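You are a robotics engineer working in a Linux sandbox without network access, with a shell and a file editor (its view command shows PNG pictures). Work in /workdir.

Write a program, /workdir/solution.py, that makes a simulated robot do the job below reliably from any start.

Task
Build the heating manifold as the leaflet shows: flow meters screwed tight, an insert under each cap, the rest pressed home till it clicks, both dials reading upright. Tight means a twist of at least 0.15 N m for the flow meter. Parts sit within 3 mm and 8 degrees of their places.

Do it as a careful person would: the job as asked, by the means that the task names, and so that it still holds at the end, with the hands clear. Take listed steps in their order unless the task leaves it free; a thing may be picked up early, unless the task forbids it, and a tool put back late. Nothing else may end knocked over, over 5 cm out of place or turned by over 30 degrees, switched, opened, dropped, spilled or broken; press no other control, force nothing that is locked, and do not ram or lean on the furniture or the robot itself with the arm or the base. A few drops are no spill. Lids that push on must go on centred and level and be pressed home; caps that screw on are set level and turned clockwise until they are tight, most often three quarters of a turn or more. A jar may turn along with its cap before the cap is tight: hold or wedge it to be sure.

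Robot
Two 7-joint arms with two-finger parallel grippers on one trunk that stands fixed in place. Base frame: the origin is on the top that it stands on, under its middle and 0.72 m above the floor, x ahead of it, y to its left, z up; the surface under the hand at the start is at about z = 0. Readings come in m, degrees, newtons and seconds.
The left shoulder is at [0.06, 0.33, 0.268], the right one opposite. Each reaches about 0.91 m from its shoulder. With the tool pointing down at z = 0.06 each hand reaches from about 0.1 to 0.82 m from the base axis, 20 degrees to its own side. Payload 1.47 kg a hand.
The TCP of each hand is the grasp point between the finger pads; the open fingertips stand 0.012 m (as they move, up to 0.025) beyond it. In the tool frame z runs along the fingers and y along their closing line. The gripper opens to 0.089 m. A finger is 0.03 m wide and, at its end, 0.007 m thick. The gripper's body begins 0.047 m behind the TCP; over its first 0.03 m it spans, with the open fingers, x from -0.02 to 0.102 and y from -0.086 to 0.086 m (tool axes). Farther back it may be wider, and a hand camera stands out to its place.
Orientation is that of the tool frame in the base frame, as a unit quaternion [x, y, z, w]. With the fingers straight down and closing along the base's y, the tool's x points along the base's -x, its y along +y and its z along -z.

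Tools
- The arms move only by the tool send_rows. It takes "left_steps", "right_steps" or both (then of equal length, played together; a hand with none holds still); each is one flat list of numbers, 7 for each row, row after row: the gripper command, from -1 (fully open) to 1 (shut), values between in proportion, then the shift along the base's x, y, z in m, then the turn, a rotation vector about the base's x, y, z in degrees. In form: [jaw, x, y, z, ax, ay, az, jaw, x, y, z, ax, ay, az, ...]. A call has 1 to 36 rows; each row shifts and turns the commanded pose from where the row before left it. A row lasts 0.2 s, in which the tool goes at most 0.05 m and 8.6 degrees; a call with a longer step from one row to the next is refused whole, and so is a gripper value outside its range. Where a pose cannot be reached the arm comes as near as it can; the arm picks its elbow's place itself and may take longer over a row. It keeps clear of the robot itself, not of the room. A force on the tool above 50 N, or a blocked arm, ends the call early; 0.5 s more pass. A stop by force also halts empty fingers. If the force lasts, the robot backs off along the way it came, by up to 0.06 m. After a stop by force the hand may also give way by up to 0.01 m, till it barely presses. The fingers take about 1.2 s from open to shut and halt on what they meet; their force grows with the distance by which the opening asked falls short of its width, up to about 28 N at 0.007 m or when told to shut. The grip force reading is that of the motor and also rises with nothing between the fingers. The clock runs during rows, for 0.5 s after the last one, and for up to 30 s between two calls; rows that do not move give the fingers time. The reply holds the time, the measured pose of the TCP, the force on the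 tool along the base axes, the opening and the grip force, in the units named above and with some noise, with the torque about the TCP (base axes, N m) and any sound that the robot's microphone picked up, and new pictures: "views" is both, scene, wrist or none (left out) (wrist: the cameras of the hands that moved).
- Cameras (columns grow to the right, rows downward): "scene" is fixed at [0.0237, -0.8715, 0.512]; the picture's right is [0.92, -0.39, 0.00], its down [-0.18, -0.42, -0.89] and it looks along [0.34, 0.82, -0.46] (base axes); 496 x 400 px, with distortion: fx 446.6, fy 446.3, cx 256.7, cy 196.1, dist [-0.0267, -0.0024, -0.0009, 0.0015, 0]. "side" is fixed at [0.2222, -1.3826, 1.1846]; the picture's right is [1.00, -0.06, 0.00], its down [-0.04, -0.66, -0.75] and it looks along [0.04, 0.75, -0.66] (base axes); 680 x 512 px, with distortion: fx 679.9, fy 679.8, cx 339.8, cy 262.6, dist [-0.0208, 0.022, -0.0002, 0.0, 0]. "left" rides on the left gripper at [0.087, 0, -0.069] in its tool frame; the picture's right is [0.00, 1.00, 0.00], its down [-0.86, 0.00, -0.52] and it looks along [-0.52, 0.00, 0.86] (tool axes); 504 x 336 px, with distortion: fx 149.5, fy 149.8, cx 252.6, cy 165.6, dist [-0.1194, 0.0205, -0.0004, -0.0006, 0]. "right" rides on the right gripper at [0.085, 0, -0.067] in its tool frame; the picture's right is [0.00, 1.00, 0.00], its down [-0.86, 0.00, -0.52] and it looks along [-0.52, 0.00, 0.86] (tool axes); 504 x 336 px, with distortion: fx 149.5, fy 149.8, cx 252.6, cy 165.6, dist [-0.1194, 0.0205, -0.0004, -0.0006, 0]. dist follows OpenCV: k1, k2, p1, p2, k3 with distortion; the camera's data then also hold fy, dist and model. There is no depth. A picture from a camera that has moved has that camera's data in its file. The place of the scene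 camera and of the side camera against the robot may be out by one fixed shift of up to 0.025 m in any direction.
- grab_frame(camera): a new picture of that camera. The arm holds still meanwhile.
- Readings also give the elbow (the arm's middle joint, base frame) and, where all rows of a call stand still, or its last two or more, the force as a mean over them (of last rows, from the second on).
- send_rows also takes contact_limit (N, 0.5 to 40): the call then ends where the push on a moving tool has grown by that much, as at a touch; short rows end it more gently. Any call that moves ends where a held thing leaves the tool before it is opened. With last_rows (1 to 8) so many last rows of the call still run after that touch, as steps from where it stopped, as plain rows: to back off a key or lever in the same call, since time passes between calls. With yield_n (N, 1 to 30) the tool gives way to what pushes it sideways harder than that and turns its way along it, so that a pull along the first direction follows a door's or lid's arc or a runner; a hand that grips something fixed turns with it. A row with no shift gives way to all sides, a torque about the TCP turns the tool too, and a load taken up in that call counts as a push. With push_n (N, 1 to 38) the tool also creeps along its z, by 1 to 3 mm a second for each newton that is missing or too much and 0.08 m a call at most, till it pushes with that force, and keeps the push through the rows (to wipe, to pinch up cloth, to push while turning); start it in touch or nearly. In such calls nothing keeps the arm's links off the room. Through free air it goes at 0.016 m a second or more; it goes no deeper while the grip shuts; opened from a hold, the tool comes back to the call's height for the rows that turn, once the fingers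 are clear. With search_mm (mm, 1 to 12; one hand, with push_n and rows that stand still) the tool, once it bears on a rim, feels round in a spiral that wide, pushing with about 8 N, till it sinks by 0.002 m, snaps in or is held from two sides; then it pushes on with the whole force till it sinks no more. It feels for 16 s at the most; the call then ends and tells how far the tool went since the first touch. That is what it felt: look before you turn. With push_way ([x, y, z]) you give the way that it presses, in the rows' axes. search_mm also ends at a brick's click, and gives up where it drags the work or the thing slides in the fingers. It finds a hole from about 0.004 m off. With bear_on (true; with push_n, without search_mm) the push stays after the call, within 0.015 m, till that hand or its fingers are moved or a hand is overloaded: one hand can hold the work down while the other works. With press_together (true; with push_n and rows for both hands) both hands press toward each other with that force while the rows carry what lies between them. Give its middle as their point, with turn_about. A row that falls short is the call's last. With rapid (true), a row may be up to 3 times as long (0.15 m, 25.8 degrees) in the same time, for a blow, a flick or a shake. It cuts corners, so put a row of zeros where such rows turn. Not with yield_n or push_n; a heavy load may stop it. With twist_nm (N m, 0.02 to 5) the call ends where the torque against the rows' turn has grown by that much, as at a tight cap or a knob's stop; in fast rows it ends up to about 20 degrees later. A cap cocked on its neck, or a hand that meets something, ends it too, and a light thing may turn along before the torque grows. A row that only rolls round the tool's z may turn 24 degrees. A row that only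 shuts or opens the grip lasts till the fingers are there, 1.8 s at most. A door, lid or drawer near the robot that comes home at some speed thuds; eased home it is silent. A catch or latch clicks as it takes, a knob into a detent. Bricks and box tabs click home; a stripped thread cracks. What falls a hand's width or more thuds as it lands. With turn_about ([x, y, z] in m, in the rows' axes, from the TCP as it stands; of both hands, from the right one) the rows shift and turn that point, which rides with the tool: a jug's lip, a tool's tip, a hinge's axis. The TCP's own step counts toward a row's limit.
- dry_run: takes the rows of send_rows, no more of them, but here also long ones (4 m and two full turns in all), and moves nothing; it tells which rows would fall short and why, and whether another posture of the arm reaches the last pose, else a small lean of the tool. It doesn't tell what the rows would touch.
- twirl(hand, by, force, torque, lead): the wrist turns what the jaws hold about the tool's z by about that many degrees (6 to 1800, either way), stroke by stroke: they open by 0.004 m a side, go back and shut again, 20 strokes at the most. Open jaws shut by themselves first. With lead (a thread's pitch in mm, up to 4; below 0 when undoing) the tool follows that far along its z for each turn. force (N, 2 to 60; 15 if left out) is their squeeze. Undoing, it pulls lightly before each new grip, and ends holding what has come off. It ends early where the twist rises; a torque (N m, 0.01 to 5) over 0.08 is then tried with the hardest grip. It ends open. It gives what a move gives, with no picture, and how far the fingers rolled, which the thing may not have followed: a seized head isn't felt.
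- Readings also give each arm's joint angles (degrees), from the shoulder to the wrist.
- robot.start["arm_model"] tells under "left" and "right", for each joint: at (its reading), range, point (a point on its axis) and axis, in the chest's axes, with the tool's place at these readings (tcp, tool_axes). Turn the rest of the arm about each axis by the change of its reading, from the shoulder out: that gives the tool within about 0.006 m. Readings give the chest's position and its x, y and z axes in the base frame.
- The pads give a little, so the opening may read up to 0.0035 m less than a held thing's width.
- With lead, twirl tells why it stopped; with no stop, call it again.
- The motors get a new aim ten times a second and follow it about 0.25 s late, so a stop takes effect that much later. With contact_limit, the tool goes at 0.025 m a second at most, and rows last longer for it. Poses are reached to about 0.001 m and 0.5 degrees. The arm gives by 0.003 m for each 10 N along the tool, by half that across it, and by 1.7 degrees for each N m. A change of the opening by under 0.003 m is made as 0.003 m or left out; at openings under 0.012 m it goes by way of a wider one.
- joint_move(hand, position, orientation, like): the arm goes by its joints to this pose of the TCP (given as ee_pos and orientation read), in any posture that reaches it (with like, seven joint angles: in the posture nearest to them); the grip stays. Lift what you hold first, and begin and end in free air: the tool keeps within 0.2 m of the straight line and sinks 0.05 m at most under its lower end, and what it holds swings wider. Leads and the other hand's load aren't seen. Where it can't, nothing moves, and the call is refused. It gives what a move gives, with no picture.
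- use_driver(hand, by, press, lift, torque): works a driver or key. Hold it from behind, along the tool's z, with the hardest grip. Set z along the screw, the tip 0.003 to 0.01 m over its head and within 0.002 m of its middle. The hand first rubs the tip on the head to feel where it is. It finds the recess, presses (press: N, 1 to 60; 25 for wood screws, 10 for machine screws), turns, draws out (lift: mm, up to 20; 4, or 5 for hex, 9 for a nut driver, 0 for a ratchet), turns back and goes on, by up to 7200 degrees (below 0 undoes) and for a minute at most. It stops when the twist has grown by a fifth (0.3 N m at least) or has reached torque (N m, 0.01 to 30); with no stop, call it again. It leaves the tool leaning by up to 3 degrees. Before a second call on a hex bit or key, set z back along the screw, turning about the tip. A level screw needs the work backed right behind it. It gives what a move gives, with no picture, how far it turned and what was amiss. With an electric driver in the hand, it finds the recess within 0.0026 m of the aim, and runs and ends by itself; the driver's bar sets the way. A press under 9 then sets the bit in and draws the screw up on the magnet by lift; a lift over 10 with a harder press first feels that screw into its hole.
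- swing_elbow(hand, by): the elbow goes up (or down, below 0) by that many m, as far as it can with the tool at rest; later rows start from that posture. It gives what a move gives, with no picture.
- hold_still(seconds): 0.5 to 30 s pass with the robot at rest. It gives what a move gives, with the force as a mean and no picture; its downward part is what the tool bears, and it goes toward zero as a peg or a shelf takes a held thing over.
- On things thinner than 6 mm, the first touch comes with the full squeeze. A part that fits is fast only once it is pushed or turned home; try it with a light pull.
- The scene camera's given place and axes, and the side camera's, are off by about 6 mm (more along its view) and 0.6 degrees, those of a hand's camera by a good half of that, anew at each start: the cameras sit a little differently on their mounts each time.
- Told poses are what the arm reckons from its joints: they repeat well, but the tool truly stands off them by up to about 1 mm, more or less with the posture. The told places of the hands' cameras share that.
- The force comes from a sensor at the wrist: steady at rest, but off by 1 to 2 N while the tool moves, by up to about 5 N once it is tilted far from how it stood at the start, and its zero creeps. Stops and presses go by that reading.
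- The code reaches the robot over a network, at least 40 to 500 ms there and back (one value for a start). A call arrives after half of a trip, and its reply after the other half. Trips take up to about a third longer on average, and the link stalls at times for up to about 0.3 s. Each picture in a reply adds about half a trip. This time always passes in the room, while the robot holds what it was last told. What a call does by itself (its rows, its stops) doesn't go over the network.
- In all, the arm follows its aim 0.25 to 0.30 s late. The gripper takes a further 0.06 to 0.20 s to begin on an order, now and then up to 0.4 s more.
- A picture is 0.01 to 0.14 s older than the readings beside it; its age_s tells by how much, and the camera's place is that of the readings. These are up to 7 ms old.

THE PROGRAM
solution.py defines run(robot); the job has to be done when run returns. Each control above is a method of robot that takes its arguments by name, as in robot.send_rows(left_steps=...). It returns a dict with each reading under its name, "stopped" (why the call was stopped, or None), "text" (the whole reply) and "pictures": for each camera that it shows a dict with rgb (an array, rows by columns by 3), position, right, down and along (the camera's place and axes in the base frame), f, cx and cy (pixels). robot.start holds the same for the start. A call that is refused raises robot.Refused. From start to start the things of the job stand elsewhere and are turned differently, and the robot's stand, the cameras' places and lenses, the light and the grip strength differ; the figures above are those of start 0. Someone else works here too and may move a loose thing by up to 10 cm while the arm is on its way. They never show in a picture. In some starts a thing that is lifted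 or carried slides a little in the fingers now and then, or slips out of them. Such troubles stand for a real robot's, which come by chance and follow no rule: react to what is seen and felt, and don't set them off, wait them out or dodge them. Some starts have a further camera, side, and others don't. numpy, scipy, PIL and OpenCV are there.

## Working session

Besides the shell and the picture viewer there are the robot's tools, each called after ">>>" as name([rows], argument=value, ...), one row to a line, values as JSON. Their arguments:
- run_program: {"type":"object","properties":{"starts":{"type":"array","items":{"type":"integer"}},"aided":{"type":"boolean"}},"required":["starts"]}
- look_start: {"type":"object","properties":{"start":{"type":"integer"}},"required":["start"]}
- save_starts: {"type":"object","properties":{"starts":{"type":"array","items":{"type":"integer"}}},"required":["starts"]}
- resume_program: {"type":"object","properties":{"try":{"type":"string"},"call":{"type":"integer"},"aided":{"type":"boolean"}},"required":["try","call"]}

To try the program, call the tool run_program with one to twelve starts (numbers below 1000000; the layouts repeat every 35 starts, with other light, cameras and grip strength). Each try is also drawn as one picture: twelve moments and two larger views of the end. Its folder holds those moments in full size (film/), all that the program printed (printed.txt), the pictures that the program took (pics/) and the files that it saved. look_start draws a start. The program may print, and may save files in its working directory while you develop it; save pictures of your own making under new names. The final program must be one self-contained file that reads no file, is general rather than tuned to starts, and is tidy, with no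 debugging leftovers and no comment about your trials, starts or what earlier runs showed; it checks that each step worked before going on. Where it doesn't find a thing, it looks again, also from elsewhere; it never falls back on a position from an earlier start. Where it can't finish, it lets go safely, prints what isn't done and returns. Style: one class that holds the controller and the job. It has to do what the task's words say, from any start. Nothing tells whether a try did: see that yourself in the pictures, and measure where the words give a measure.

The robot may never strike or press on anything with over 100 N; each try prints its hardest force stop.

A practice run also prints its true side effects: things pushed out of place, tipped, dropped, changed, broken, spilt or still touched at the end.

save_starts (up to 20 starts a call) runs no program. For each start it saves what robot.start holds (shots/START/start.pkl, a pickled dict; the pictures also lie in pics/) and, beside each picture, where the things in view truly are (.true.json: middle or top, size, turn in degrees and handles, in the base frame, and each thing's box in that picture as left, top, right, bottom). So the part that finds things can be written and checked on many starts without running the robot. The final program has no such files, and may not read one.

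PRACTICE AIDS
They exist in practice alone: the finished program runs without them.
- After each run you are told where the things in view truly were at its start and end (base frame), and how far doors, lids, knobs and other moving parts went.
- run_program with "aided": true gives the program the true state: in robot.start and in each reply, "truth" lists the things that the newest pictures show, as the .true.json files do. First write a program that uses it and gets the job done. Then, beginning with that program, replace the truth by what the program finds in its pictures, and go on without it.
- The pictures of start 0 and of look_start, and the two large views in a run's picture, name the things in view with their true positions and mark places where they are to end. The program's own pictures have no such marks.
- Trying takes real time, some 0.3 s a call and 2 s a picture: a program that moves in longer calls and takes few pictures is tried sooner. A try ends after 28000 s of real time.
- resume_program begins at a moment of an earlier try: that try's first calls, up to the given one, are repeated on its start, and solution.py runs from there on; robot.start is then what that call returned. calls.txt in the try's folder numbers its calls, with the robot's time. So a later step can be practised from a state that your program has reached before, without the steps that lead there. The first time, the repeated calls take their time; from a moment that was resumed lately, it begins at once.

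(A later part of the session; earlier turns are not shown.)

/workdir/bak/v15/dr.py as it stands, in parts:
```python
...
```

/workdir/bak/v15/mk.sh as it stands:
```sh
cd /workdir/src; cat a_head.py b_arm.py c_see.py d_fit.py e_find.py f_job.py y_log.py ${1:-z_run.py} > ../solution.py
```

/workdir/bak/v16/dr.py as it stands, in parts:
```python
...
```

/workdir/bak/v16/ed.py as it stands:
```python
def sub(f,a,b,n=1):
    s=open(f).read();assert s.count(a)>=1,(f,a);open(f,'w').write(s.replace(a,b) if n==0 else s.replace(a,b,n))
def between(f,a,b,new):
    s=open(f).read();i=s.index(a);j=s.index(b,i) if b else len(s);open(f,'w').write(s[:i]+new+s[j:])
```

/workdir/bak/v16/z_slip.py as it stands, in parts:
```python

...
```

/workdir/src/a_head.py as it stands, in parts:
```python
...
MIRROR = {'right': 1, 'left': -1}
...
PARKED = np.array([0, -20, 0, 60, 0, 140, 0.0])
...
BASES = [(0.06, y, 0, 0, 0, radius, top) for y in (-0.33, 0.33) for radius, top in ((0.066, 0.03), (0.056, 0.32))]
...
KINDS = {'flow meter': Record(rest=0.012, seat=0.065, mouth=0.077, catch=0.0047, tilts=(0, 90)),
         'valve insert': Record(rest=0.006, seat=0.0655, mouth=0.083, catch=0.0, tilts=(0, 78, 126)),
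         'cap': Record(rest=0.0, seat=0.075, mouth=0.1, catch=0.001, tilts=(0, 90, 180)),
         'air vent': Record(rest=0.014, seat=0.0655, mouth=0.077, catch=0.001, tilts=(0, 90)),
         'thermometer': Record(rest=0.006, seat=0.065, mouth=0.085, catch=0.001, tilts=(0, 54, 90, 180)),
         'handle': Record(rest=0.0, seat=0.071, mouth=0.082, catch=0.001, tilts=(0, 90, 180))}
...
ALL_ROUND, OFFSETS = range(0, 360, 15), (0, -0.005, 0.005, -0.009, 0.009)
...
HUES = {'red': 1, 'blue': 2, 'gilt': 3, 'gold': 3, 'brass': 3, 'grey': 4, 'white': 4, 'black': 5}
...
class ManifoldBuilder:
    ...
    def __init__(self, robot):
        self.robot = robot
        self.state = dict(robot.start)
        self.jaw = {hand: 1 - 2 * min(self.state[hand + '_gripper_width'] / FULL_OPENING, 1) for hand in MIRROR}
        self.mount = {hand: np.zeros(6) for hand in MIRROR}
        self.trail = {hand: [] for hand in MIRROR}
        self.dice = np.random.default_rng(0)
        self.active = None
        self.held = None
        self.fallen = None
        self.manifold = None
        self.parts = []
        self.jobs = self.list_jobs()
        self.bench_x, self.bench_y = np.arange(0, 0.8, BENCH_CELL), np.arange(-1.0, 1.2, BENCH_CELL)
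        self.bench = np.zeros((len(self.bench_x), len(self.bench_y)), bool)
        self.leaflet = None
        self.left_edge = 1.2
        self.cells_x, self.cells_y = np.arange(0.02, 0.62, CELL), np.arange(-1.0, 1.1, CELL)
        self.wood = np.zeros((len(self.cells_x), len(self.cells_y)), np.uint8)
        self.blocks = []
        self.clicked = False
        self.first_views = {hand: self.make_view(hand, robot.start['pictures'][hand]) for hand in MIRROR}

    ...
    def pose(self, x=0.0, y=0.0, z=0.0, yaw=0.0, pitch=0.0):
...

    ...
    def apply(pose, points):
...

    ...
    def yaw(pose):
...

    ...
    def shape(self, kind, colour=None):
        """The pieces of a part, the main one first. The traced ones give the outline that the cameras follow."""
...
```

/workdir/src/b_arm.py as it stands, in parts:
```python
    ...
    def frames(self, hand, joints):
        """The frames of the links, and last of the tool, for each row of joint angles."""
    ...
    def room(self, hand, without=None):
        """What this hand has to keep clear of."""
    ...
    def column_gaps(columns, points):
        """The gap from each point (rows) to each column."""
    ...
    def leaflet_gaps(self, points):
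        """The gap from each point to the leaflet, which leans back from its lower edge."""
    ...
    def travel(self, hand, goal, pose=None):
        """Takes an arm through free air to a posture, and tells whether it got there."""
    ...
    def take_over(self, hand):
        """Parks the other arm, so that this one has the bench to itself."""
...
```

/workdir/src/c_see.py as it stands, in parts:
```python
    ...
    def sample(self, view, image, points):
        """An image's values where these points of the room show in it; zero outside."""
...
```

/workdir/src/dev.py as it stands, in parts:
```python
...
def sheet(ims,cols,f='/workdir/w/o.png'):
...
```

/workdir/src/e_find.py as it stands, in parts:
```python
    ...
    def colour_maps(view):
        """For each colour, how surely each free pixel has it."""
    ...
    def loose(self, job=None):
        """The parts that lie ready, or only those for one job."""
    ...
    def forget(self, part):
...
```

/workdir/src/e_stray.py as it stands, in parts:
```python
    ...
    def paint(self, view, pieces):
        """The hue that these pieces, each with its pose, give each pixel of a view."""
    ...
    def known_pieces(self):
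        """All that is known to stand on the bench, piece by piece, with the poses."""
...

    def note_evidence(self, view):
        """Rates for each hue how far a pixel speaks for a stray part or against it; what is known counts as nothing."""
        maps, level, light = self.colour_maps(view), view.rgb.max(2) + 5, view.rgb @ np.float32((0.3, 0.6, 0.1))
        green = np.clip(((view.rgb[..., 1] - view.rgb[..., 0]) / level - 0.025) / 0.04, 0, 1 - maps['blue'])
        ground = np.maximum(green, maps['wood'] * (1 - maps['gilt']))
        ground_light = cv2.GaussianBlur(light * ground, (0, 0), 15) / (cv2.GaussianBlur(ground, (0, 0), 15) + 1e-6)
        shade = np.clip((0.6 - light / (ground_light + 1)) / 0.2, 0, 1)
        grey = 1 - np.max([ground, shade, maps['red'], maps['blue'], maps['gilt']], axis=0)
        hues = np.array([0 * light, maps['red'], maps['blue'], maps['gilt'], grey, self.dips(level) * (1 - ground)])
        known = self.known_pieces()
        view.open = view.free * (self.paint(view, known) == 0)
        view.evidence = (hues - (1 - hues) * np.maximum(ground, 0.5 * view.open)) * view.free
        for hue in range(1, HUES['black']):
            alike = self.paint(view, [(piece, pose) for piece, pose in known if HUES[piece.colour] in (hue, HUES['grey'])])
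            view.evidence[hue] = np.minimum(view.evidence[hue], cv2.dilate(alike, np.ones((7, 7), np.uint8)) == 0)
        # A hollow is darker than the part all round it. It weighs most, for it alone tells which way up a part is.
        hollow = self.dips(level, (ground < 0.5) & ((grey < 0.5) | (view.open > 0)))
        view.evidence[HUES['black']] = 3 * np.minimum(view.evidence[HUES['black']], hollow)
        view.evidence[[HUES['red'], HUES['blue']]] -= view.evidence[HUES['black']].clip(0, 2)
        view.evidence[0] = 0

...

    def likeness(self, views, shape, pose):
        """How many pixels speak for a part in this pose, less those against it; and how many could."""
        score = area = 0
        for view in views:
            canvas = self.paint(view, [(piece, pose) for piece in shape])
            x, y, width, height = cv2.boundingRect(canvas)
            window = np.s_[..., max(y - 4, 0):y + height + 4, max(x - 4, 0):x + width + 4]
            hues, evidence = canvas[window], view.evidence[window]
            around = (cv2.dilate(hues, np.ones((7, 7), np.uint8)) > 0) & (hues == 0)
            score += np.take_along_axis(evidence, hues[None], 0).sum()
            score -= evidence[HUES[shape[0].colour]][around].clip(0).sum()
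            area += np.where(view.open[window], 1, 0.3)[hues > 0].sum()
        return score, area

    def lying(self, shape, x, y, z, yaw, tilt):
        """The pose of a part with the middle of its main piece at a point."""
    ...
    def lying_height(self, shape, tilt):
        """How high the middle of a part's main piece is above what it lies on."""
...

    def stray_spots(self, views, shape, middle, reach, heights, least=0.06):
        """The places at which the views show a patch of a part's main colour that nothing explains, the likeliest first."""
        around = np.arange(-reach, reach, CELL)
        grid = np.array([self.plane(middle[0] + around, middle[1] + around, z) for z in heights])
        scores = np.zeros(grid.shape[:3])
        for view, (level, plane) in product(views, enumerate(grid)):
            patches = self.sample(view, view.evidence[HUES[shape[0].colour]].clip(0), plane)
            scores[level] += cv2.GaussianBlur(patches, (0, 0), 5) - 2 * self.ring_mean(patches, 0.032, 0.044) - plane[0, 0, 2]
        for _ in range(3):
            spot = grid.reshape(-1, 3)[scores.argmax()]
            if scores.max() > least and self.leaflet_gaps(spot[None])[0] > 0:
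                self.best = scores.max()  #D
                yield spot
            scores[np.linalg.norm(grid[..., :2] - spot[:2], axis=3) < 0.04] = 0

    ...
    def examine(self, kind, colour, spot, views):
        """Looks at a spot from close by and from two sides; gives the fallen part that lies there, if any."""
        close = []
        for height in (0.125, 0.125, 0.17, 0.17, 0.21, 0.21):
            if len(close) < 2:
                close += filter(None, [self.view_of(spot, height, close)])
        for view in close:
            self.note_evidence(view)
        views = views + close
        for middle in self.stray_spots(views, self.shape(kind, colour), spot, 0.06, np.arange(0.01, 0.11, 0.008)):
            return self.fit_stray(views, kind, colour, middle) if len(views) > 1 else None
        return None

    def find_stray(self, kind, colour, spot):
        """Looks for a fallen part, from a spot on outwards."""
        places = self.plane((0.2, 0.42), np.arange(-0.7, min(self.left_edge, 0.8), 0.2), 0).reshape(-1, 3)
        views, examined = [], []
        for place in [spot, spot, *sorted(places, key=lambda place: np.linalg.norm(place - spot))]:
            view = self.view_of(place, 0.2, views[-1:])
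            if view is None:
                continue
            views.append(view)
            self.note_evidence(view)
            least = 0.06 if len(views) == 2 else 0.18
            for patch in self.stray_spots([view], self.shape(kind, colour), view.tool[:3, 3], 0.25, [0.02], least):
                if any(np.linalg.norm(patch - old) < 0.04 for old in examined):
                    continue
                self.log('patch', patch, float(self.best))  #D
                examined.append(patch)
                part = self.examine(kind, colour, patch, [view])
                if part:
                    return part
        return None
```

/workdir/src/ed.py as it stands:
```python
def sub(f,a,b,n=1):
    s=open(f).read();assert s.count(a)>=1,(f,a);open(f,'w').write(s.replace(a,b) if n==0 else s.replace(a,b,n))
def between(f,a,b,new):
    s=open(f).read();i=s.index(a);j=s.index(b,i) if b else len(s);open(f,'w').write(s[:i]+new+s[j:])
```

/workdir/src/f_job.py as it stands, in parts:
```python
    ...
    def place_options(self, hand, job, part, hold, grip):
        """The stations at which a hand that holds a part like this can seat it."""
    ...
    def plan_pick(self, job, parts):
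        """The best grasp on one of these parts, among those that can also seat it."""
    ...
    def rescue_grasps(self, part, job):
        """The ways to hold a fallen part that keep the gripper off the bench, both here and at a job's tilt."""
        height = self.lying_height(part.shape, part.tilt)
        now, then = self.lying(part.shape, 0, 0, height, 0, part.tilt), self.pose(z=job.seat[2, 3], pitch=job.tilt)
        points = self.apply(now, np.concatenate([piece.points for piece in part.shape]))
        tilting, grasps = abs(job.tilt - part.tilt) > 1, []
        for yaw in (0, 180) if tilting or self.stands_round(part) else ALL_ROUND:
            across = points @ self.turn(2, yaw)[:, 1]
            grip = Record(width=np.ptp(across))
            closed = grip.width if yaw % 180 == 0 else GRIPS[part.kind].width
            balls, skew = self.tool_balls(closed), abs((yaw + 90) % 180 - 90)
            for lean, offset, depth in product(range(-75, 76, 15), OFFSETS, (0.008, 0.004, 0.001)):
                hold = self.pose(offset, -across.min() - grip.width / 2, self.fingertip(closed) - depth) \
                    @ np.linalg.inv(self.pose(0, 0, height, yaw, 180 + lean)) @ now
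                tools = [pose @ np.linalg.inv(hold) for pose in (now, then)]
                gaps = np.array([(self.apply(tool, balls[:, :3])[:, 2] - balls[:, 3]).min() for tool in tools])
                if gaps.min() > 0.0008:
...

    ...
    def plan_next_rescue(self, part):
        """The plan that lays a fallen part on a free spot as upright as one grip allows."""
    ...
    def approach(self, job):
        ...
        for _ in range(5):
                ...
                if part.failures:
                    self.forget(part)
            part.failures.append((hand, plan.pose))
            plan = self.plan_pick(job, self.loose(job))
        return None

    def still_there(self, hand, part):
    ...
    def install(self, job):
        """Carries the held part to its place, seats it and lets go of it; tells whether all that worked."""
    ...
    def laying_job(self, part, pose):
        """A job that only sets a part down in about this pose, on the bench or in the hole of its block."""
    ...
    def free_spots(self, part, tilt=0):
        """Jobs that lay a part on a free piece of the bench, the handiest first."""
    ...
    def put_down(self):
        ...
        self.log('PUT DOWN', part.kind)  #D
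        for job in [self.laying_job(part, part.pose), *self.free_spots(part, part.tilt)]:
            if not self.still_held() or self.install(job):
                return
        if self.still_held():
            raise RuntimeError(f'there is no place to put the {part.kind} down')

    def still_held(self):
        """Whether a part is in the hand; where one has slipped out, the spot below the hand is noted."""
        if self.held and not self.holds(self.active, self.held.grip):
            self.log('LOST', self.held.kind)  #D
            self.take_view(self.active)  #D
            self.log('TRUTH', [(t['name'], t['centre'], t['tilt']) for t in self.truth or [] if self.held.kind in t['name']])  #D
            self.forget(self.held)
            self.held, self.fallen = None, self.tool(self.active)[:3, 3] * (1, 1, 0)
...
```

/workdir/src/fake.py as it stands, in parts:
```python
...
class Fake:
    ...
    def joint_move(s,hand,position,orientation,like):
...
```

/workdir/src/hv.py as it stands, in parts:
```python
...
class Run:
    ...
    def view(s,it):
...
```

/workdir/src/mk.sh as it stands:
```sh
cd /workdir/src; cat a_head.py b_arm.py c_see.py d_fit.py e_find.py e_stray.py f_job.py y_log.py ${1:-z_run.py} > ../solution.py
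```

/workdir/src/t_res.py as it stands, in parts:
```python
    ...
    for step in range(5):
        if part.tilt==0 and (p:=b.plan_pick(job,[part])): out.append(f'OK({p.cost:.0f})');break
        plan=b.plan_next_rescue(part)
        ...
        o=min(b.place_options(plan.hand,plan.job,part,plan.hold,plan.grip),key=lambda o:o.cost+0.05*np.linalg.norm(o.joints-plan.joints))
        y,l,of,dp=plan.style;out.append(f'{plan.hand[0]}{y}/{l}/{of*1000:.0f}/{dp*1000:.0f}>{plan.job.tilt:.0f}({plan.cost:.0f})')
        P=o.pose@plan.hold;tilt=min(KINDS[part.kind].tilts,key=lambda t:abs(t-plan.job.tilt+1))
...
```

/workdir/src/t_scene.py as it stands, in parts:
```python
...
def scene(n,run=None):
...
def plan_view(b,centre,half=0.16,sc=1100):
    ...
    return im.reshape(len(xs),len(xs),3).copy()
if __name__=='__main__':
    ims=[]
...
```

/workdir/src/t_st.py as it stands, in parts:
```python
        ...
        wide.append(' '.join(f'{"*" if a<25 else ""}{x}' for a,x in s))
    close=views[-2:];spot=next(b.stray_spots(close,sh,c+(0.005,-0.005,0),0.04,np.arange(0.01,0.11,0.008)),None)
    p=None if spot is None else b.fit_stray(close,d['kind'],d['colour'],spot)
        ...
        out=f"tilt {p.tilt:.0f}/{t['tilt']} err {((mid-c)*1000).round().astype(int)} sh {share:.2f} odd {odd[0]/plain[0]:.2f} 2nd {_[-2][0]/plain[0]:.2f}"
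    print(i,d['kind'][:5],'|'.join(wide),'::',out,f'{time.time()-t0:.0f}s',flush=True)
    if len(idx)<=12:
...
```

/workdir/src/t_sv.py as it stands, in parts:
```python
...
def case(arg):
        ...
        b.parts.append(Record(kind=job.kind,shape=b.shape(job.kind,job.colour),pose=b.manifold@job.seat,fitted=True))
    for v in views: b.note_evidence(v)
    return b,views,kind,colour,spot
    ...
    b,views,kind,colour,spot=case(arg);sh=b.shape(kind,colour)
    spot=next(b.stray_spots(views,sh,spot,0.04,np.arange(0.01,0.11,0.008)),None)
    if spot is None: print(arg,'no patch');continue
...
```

View /workdir/w/o.png

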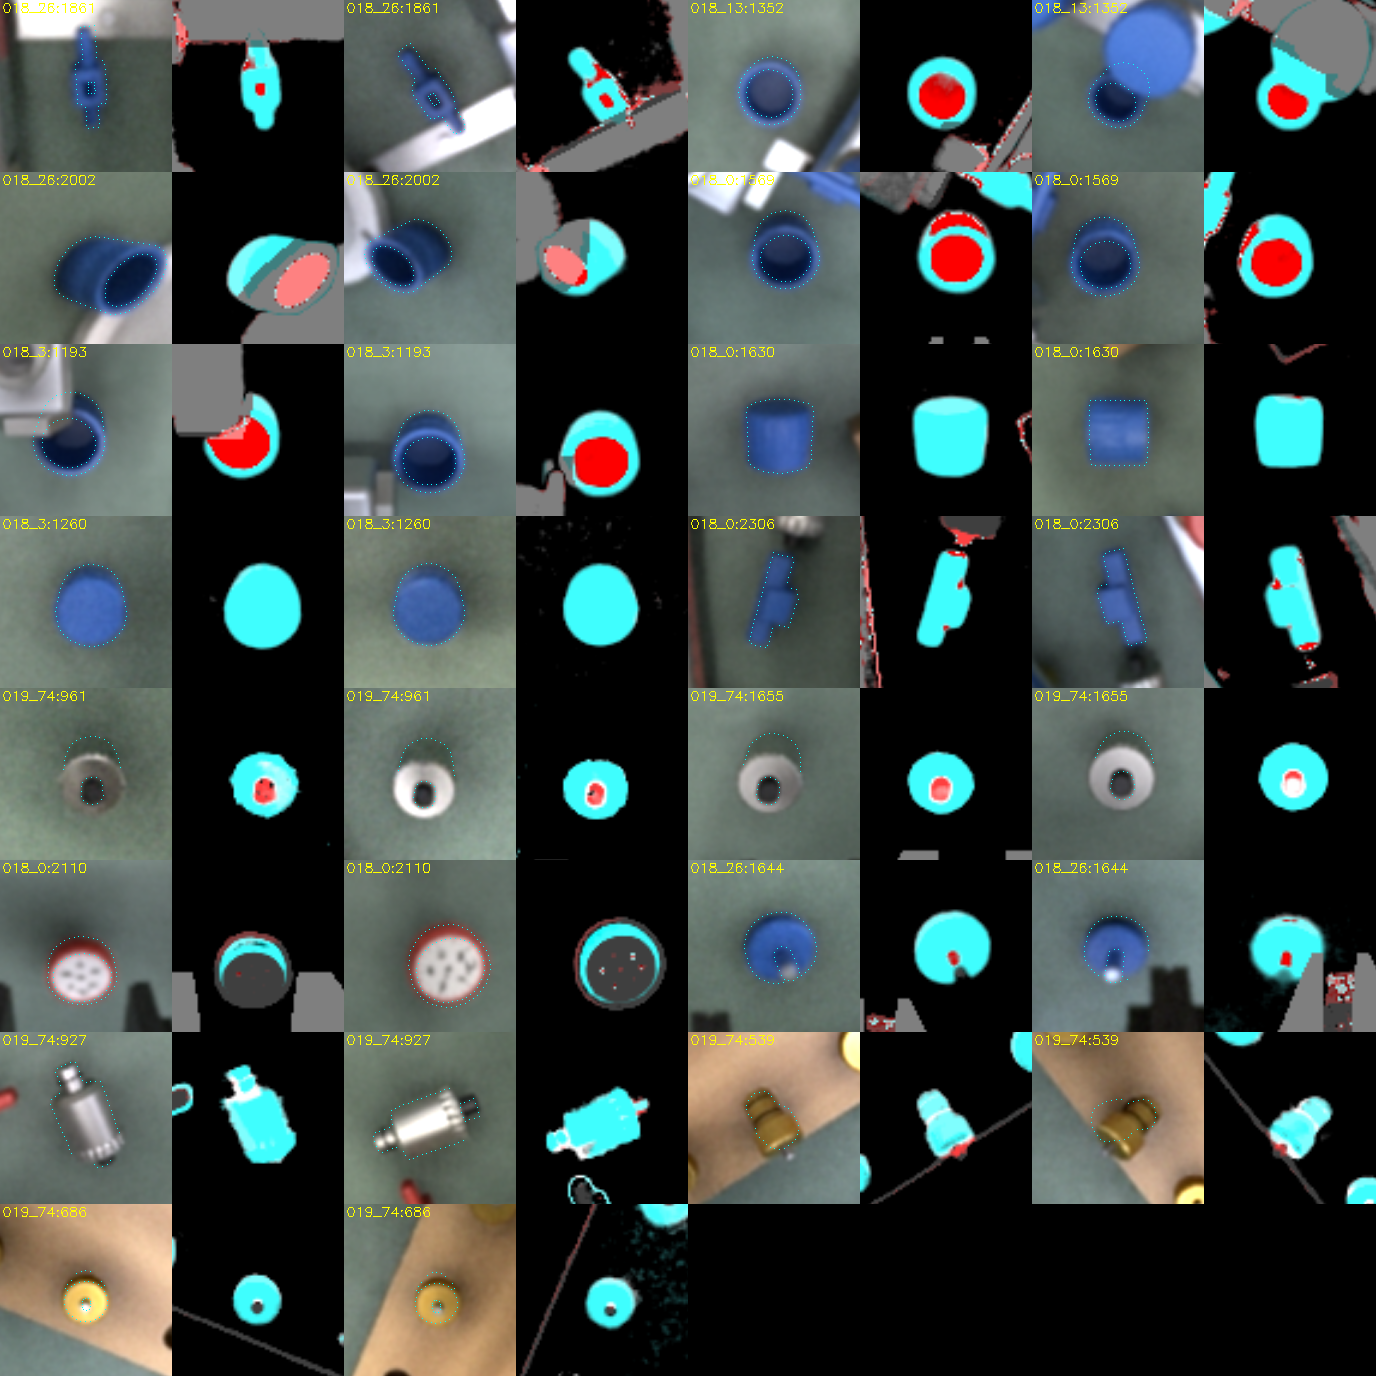

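```bash
cd /workdir/src; python3 - <<'E'
from ed import *
sub('e_stray.py',"if HUES[piece.colour] in (hue, HUES['grey'])])","if hue in (HUES[piece.colour], HUES['grey'])])")
sub('f_job.py',"product(range(-75, 76, 15), OFFSETS, (0.008","product(range(-75, 76, 15), (*OFFSETS, -0.014, 0.014), (0.008")
E
sh mk.sh; (python3 t_sv.py 018_26:1861 018_3:2118 018_26:2002 > ../w/sv.txt &) ; python3 t_st.py | cut -d' ' -f1,2,3- | sed -E 's/ [^ ]*\|.*:://' | awk '{printf "%s;\n",$0}' | cut -c1-75 | paste - - ; cat ../w/sv.txt
```

```text
0 handl tilt 90/90 err [ 0 -1  0] sh 0.74 odd 1.00 2nd 0.70 1s;	1 therm tilt 180/180 err [2 0 0] sh 0.68 odd 1.03 2nd 0.20 1s;
2 air v *0.7 0.1 tilt 90/90 err [ 1  1 -1] sh 0.56 odd 1.00 2nd 0.01 1s;	3 air v *0.7 tilt 90/90 err [ 1  0 -1] sh 0.53 odd 1.00 2nd -0.27 1s;
6 valve tilt 78/78 err [ 0  1 -1] sh 0.66 odd 1.00 2nd 0.77 1s;	7 valve tilt 78/78 err [ 2 -2 -1] sh 0.78 odd 1.00 2nd 0.86 1s;
8 valve tilt 78/78 err [ 1 -2 -1] sh 0.77 odd 1.00 2nd 0.80 1s;	9 flow  tilt 90/90 err [ 1  1 -1] sh 0.50 odd 1.00 2nd -0.63 1s;
10 flow  tilt 70/67 err [ 0  1 -2] sh 0.55 odd 1.20 2nd 0.12 2s;	11 flow  tilt 90/91 err [0 1 1] sh 0.54 odd 1.02 2nd -0.04 1s;
12 handl tilt 0/180 err [3 0 0] sh 0.33 odd 1.00 2nd 0.98 2s;	13 therm tilt 180/180 err [0 0 0] sh 0.54 odd 1.07 2nd 0.28 1s;
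14 air v *0.7 0.1 tilt 90/90 err [ 1  0 -1] sh 0.58 odd 1.06 2nd -0.08 1s;	15 air v 0.7 *0.6 tilt 90/90 err [0 2 0] sh 0.58 odd 1.03 2nd -0.11 1s;
16 cap 0.6 *0.6 tilt 180/180 err [ 0  0 -1] sh 1.73 odd 1.00 2nd 0.04 1s;	17 cap *0.9 tilt 90/0 err [0 0 3] sh 0.81 odd 1.00 2nd 0.96 1s;
18 cap *0.6 0.4 tilt 180/90 err [-36  10  -4] sh 3.95 odd 1.01 2nd 0.70 1s;	19 valve tilt 78/78 err [ 0 -1 -1] sh 0.71 odd 1.00 2nd 0.73 2s;
20 valve tilt 78/59 err [ 1 -1  1] sh 0.46 odd 1.11 2nd 0.88 2s;	21 valve tilt 78/78 err [ 0  0 -1] sh 0.71 odd 1.01 2nd 0.71 1s;
22 flow  tilt 0/0 err [-1 -1 -3] sh 0.98 odd -12.34 2nd 4.32 1s;	23 flow  tilt 90/90 err [ 1  0 -1] sh 0.57 odd 1.00 2nd -0.19 1s;
24 flow  tilt 90/90 err [ 1 -1 -1] sh 0.50 odd 1.06 2nd 0.43 2s;	25 handl tilt 90/90 err [3 0 0] sh 0.65 odd 1.05 2nd 0.70 2s;
26 therm tilt 54/54 err [ 0 -1  1] sh 0.36 odd 1.07 2nd -0.07 1s;	27 air v *0.7 0.1 tilt 90/90 err [ 1  0 -1] sh 0.66 odd 1.00 2nd -0.13 1s;
28 air v 0.7 tilt 54/90 err [-5 -7  0] sh 0.60 odd 1.18 2nd 0.37 1s;	29 cap *0.4 tilt 180/180 err [ 1 -1 -1] sh 1.60 odd 1.00 2nd 0.34 2s;
30 cap 0.3 *0.3 tilt 180/180 err [ 1 -1 -1] sh 1.53 odd 1.07 2nd 0.82 2s;	31 cap *0.8 0.3 tilt 90/90 err [0 0 0] sh 0.92 odd 1.00 2nd 0.83 1s;
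32 cap 0.4 *0.3 tilt 180/180 err [-1 -1 -1] sh 1.51 odd 1.02 2nd -0.04 1s;	33 valve tilt 78/79 err [ 0 -1  0] sh 0.40 odd 1.04 2nd 0.78 1s;
34 valve tilt 78/78 err [ 0  0 -1] sh 0.74 odd 1.00 2nd 0.82 1s;	35 valve tilt 25/126 err [-3  0 -4] sh 0.56 odd 1.22 2nd 0.93 3s;
36 flow  tilt 90/90 err [ 1  0 -1] sh 0.43 odd 1.01 2nd -0.29 1s;	37 flow  tilt 90/90 err [ 0  0 -1] sh 0.59 odd 1.00 2nd -0.37 1s;
38 flow  *0.4 tilt 90/90 err [ 0 -1 -1] sh 0.37 odd 1.10 2nd -0.11 2s;	39 handl tilt 0/0 err [ 1 -1  0] sh 0.82 odd 1.00 2nd 0.74 1s;
40 therm tilt 0/0 err [1 1 0] sh 0.75 odd 1.02 2nd 0.67 1s;	41 air v *0.7 0.1 tilt 90/90 err [ 2  0 -1] sh 0.62 odd 1.02 2nd 0.29 1s;
42 air v 0.1 0.1 tilt 90/90 err [ 3  1 -1] sh 0.50 odd 1.00 2nd -0.74 1s;	43 cap *0.8 tilt 90/90 err [0 0 0] sh 0.80 odd 1.00 2nd 0.99 2s;
44 cap *0.9 tilt 0/0 err [1 1 0] sh 0.97 odd 1.01 2nd 0.92 1s;	45 cap tilt 180/180 err [ 0  0 -1] sh 1.16 odd 1.00 2nd 0.19 1s;
46 valve tilt 78/78 err [ 1  0 -1] sh 0.58 odd 1.00 2nd 0.90 1s;	47 valve tilt 0/0 err [ 1  1 -1] sh 0.64 odd 1.00 2nd 0.81 3s;
48 valve tilt 0/0 err [ 0  1 -1] sh 0.73 odd 1.02 2nd 0.51 3s;	49 flow  tilt 90/91 err [1 0 1] sh 0.36 odd 1.05 2nd -1.29 1s;
50 flow  tilt 90/90 err [-1  1 -1] sh 0.62 odd 1.04 2nd -0.36 1s;	51 flow  tilt 90/90 err [ 0  0 -1] sh 0.53 odd 1.07 2nd 0.19 2s;
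018_26:1861 handle [ 0.333 -0.045  0.01 ] 174 [(90, 569), (0, 644), (180, 732)] odd [174 864] 0.73
018_3:2118 handle [0.292 0.322 0.01 ] 0 [(90, 388), (180, 389), (0, 547)] odd [  6 623] 0.97
018_26:2002 cap [ 0.113 -0.405  0.01 ] 180 [(90, 797), (0, 985), (180, 3327)] odd [ 180 3327] 2.05
```

```bash
cd /workdir/src; python3 t_st.py 12 17 18 26 28 35 43 44 49 38 | cut -c1-20 >/dev/null
```

```text
(no output)
```

View /workdir/w/o.png

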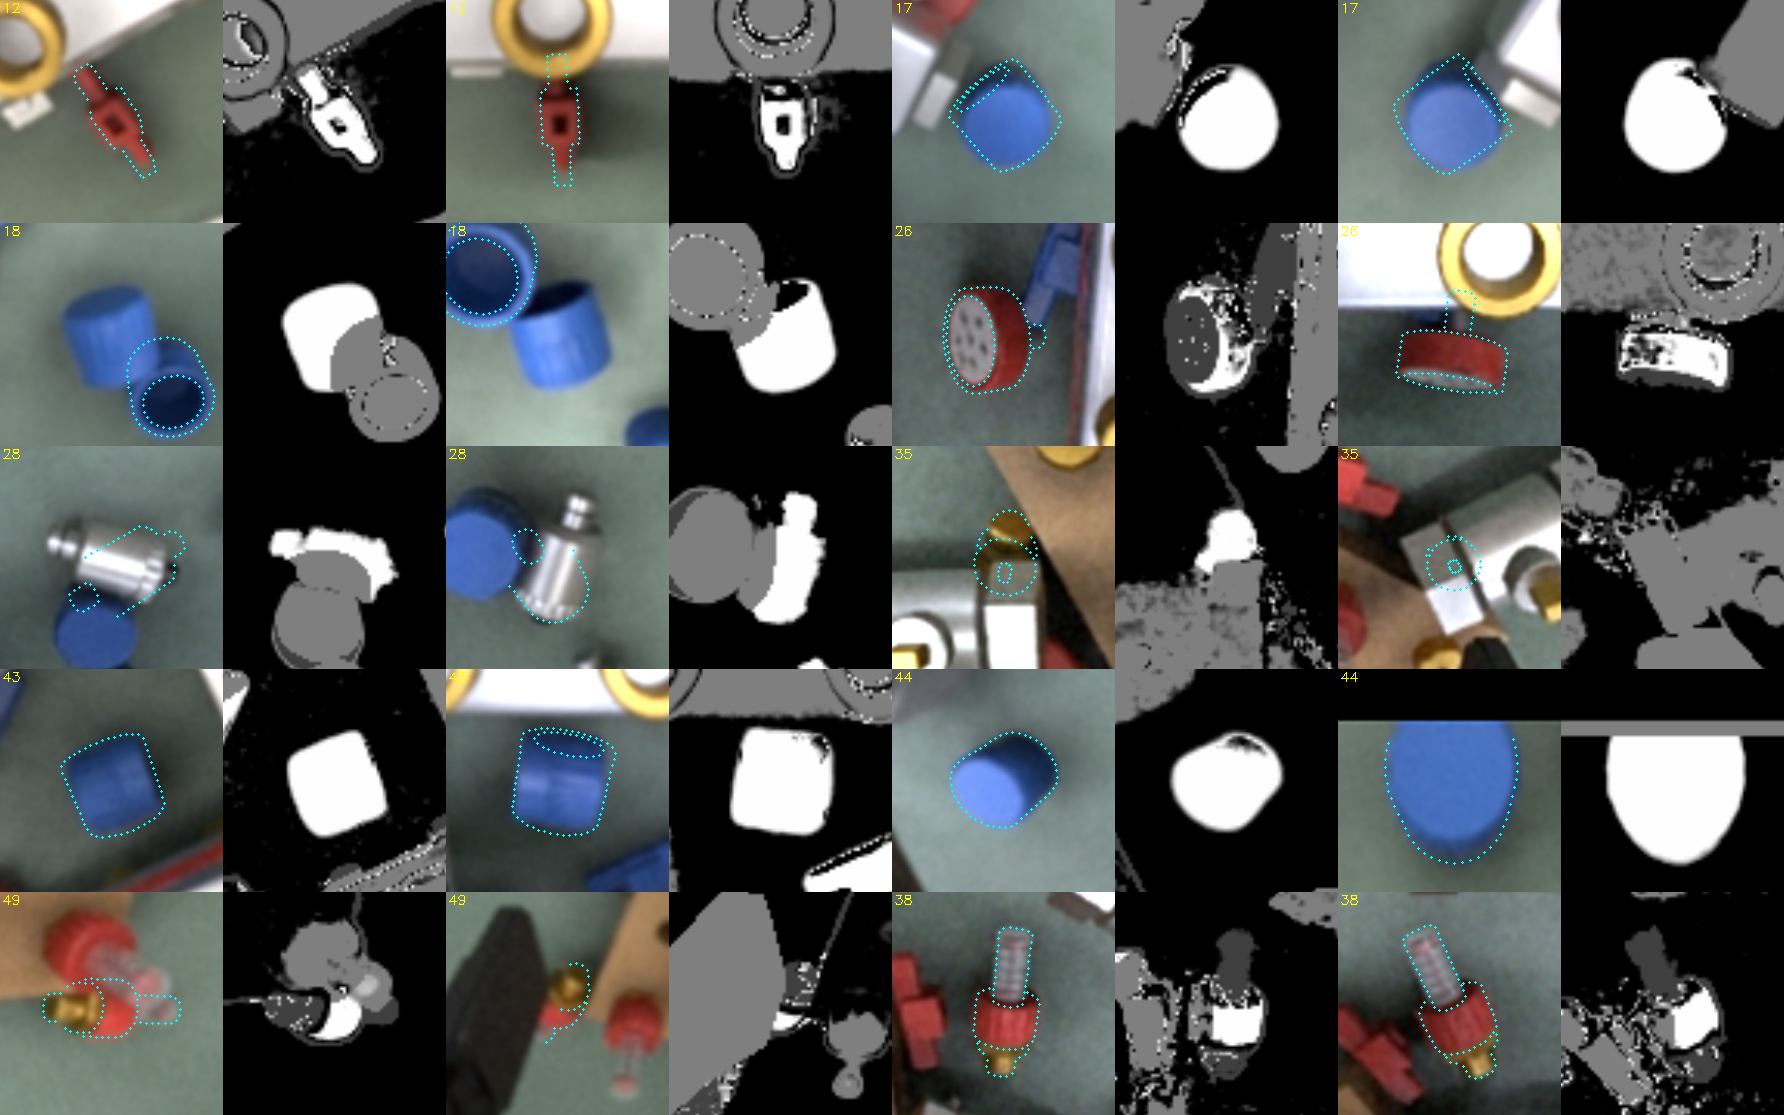

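```bash
cd /workdir/src; python3 - <<'E'
from ed import *
between('e_stray.py',"    def note_evidence","    def likeness",'''    def note_evidence(self, view, shape):
        """Rates for each hue how far a pixel speaks for a stray part or against it; what is known counts as nothing."""
        maps, level, light = self.colour_maps(view), view.rgb.max(2) + 5, view.rgb @ np.float32((0.3, 0.6, 0.1))
        green = np.clip(((view.rgb[..., 1] - view.rgb[..., 0]) / level - 0.025) / 0.04, 0, 1 - maps['blue'])
        ground = np.maximum(green, maps['wood'] * (1 - maps['gilt']))
        ground_light = cv2.GaussianBlur(light * ground, (0, 0), 15) / (cv2.GaussianBlur(ground, (0, 0), 15) + 1e-6)
        shade = np.clip((0.6 - light / (ground_light + 1)) / 0.2, 0, 1)
        grey = 1 - np.max([ground, shade, maps['red'], maps['blue'], maps['gilt']], axis=0)
        hues = np.array([0 * light, maps['red'], maps['blue'], maps['gilt'], grey, self.dips(level) * (1 - ground)])
        known, own = self.known_pieces(), HUES[shape[0].colour]
        view.open = view.free * (self.paint(view, known) == 0)
        view.evidence = (hues - (1 - hues) * np.maximum(ground, 0.5 * view.open)) * view.free
        for hue in range(1, HUES['black']):
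            alike = self.paint(view, [(piece, pose) for piece, pose in known if hue in (HUES[piece.colour], HUES['grey'])])
            view.evidence[hue] = np.minimum(view.evidence[hue], cv2.dilate(alike, np.ones((7, 7), np.uint8)) == 0)
        # A hollow is darker than the part all round it. It weighs most, for it alone tells which way up a part is.
        hollow = 3 * np.minimum(view.evidence[HUES['black']], self.dips(level, view.evidence[own] > 0.9))
        view.evidence[0], view.evidence[HUES['black']] = 0, hollow
        view.patches = view.evidence[own].clip(0)
        view.evidence[own] -= hollow.clip(0, 2) * (own != HUES['grey'])

    @staticmethod
    def dips(level, mask=1):
        """How surely each pixel is darker than those of the mask that enclose it."""
        rim = cv2.morphologyEx(level * mask, cv2.MORPH_CLOSE, cv2.getStructuringElement(cv2.MORPH_ELLIPSE, (35, 35)))
        return np.clip((0.8 - level / (rim + 1)) / 0.2, 0, 1)

''')
sub('e_stray.py',"score -= evidence[HUES[shape[0].colour]][around].clip(0).sum()","score -= view.patches[window][around].sum()")
sub('e_stray.py',"self.sample(view, view.evidence[HUES[shape[0].colour]].clip(0), plane)","self.sample(view, view.patches, plane)")
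sub('e_stray.py',"def stray_spots(self, views, shape, middle","def stray_spots(self, views, middle")
sub('e_stray.py',"self.stray_spots(views, self.shape(kind, colour), spot","self.stray_spots(views, spot")
sub('e_stray.py',"self.stray_spots([view], self.shape(kind, colour), view","self.stray_spots([view], view")
sub('e_stray.py',"self.note_evidence(view)","self.note_evidence(view, self.shape(kind, colour))",0)
sub('t_st.py',"b.note_evidence(v)","b.note_evidence(v,b.shape(d['kind'],d['colour']))");sub('t_st.py',"[v],sh,","[v],");sub('t_st.py',"close,sh,","close,")
sub('t_sv.py',"b.note_evidence(v)","b.note_evidence(v,b.shape(kind,colour))");sub('t_sv.py',"views,sh,spot","views,spot")
sub('t_st.py',"print(i,d['kind'][:5],'|'.join(wide),'::',out,f'{time.time()-t0:.0f}s',flush=True)","if not p or len(idx)<=12 or abs(p.tilt-t['tilt'])>15 or share<0.42 or np.abs(mid-c).max()>0.004 or _[-2][0]/plain[0]>0.9 or '*' not in ''.join(wide): print(i,d['kind'][:5],'|'.join(wide),'::',out,flush=True)")
E
sh mk.sh; (python3 t_sv.py 018_26:1861 018_3:2118 018_26:2002 018_13:1352 019_74:961 018_0:1630 > ../w/sv.txt &) ; python3 t_st.py ; cat ../w/sv.txt
```

```text
12 handl *0.4|*0.5 :: tilt 180/180 err [ 1  0 -1] sh 0.35 odd 1.00 2nd 0.97
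20 valve *0.5|*0.5 :: tilt 78/59 err [ 1 -1  1] sh 0.44 odd 1.11 2nd 0.87
22 flow  *0.8|*0.8 :: tilt 0/0 err [-1 -1 -3] sh 1.00 odd -12.43 2nd 4.10
28 air v 0.7 *0.4|0.8 *0.5 0.3 :: tilt 90/90 err [0 0 0] sh 0.38 odd 1.07 2nd 0.07
30 cap *0.6 0.6 0.5|0.7 *0.7 0.5 :: tilt 180/180 err [-39 -46  -1] sh 1.62 odd 1.00 2nd -0.08
33 valve *0.4|*0.5 :: tilt 78/79 err [0 0 0] sh 0.34 odd 1.02 2nd 0.75
35 valve | :: tilt 126/126 err [1 1 0] sh 0.30 odd 1.15 2nd 0.99
43 cap *0.9 0.7|*0.9 0.6 :: tilt 90/90 err [0 1 0] sh 0.92 odd 1.05 2nd 0.97
44 cap *0.9 0.6|*0.9 :: tilt 0/0 err [1 1 0] sh 1.00 odd 1.00 2nd 0.92
49 flow  |*0.5 :: tilt 90/91 err [1 0 1] sh 0.38 odd 1.03 2nd -1.20
018_26:1861 handle [ 0.333 -0.045  0.01 ] 180 [(90, 697), (0, 749), (180, 863)] odd [176 950] 0.77
018_3:2118 handle [0.29  0.322 0.01 ] 0 [(180, 589), (90, 670), (0, 742)] odd [ 29 810] 1.35
018_26:2002 cap [ 0.107 -0.403  0.018] 180 [(90, 804), (0, 990), (180, 3313)] odd [ 180 3313] 2.04
018_13:1352 cap [0.198 0.232 0.01 ] 180 [(90, 239), (0, 481), (180, 1925)] odd [ 183 1955] 1.04
019_74:961 air vent [0.268 0.028 0.026] 0 [(90, -194), (0, 1239)] odd [   0 1239] 0.69
018_0:1630 cap [ 0.399 -0.349  0.01 ] 90 [(180, -639), (0, 1673), (90, 1854)] odd [  90 1854] 0.91
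```

```bash
cd /workdir/src; python3 - <<'E'
from ed import *
sub('f_job.py',"""        for job in [self.laying_job(part, part.pose), *self.free_spots(part, part.tilt)]:
            if not self.still_held() or self.install(job):
                return
        if self.still_held():
            raise RuntimeError(f'there is no place to put the {part.kind} down')
""","""        for job in [self.laying_job(part, part.pose), *self.free_spots(part, part.tilt)]:
            if not self.still_held() or self.install(job):
                break
        if self.still_held():
            raise RuntimeError(f'there is no place to put the {part.kind} down')
        self.doubt(part)

    def doubt(self, part):
        \"\"\"Notes that a part has to be found anew, since it may lie in any way.\"\"\"
        self.forget(part)
        if self.fallen is None:
            self.fallen = part.pose[:3, 3] * (1, 1, 0)
""")
sub('f_job.py',"""            self.forget(part)
            if self.fallen is None:
                self.fallen = part.pose[:3, 3] * (1, 1, 0)

    def room_when""","""            self.doubt(part)

    def room_when""")
E
sh mk.sh; cat > t_syn.py <<'E'
"""t_syn.py seed count zone: random fallen parts, planned and travelled offline"""
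from t_scene import *
seed,count,zone=int(sys.argv[1]),int(sys.argv[2]),sys.argv[3];only=[int(a) for a in sys.argv[4:]]
def make(i):
    rng=np.random.default_rng([seed,i]);n=int(rng.integers(35));r,b=scene(n)
    if b.leaflet is None: b.leaflet=b.pose(0.49,b.manifold[1,3])
    for job in b.jobs: job.seat=b.manifold@job.seat
    k=int(rng.integers(18))
    for j in b.jobs[:k+1]:
        p=b.loose(j)[0];src=p.pose[:2,3].copy();p.fitted=True;p.pose=j.seat
    b.forget(p);b.active='left';kind=j.kind;sh=b.shape(kind,j.colour)
    for h in MIRROR: r.joint_move(h,b.frames(h,PARKED)[-1][0][:3,3],Rotation.from_matrix(b.frames(h,PARKED)[-1][0][:3,:3]).as_quat(),PARKED)
    b.state.update(r.st)
    tilt=rng.choice(KINDS[kind].tilts[1:] if rng.random()<0.85 else [0]);cols=np.r_[b.room('left').columns,BASES]
    while True:
        xy={'c':b.manifold[:2,3]+(rng.uniform(-.04,.04),rng.uniform(-.17,.24)),'p':src+rng.normal(0,0.07,2),'b':np.array((0.06,rng.choice((-.33,.33))))+rng.uniform(-.13,.13,2)}[zone]
        P=b.lying(sh,*xy,b.lying_height(sh,tilt),rng.uniform(0,360),tilt);pts=b.apply(P,np.concatenate([q.points for q in sh]))
        low=np.r_[cols[np.abs(cols[:,6]-0.0645)>0.025],cols[cols[:,5]>0.013]] if pts[:,2].max()<0.029 and 0 else cols
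        if b.column_gaps(low,pts).min()>0 and b.leaflet_gaps(pts).min()>-0.003 and xy[1]<b.left_edge and xy[0]>0: break
    part=Record(kind=kind,colour=j.colour,shape=sh,pose=P,tilt=tilt,fitted=False,astray=True,failures=[]);b.parts.append(part)
    return n,k,b,part,j,xy
if __name__=='__main__':
  bad=0;ims=[]
  for i in only or range(count):
    n,k,b,part,job,xy=make(i);t0=time.time();out=[];tilt0=part.tilt;ok=False;im=plan_view(b,xy,0.12,1000)
    for step in range(6):
        if part.tilt==0 and (p:=b.plan_pick(job,[part])): out.append(f'OK({p.cost:.0f})');ok=True;break
        plan=b.plan_next_rescue(part)
        if plan is None: out.append('NONE');break
        y,l,of,dp=plan.style;out.append(f'{plan.hand[0]}{y}/{l}/{of*1000:.0f}/{dp*1000:.0f}>{plan.job.tilt:.0f}({plan.cost:.0f})')
        b.take_over(plan.hand);b.state[plan.hand+'_gripper_width']=b.robot.st[plan.hand+'_gripper_width']=plan.width
        if not b.travel(plan.hand,plan.joints,plan.hover): out.append('NOWAY');part.failures.append((plan.hand,plan.pose));continue
        o=min(b.place_options(plan.hand,plan.job,part,plan.hold,plan.grip),key=lambda o:o.cost+0.05*np.linalg.norm(o.joints-plan.joints))
        P=o.pose@plan.hold;tilt=min(KINDS[part.kind].tilts,key=lambda t:abs(t-plan.job.tilt+1))
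        part.tilt=tilt;part.pose=b.lying(part.shape,*b.apply(P,part.shape[0].points.mean(0))[:2],b.lying_height(part.shape,tilt),b.yaw(P),tilt)
    bad+=not ok
    if not ok or only or 'NOWAY' in out:
        print(i,n,k,part.kind[:5],tilt0,xy.round(3),((xy-b.manifold[:2,3])*1000).round().astype(int),' '.join(out),f'{time.time()-t0:.0f}s',flush=True)
        cv2.putText(im,f'{i} {part.kind[:5]} {tilt0}',(3,16),0,.5,(255,255,0),1);ims.append(im)
  print(zone,'bad',bad,'of',count)
  if ims: sheet(ims[:24],6,f'/workdir/w/syn_{zone}.png')
E
(timeout 560 python3 t_syn.py 1 50 c > ../w/c.txt 2>&1 &); timeout 560 python3 t_syn.py 1 50 p; cat ../w/c.txt
```

```text
p bad 0 of 50
```

```bash
cd /workdir/src; sleep 20; cat ../w/c.txt; timeout 500 python3 t_syn.py 1 30 b; cat ../w/c.txt | tail -1
```

```text
1 18 5 valve 126 [0.044 0.448] [-279  640] NONE 5s
25 18 8 cap 180 [0.114 0.454] [-209  646] NONE 11s
b bad 2 of 30
c bad 0 of 50
```

```bash
cd /workdir/src; sed -i 's/^SEED=0/SEED=1/' z_slip.py; sh mk.sh z_slip.py
```

```text
(no output)
```

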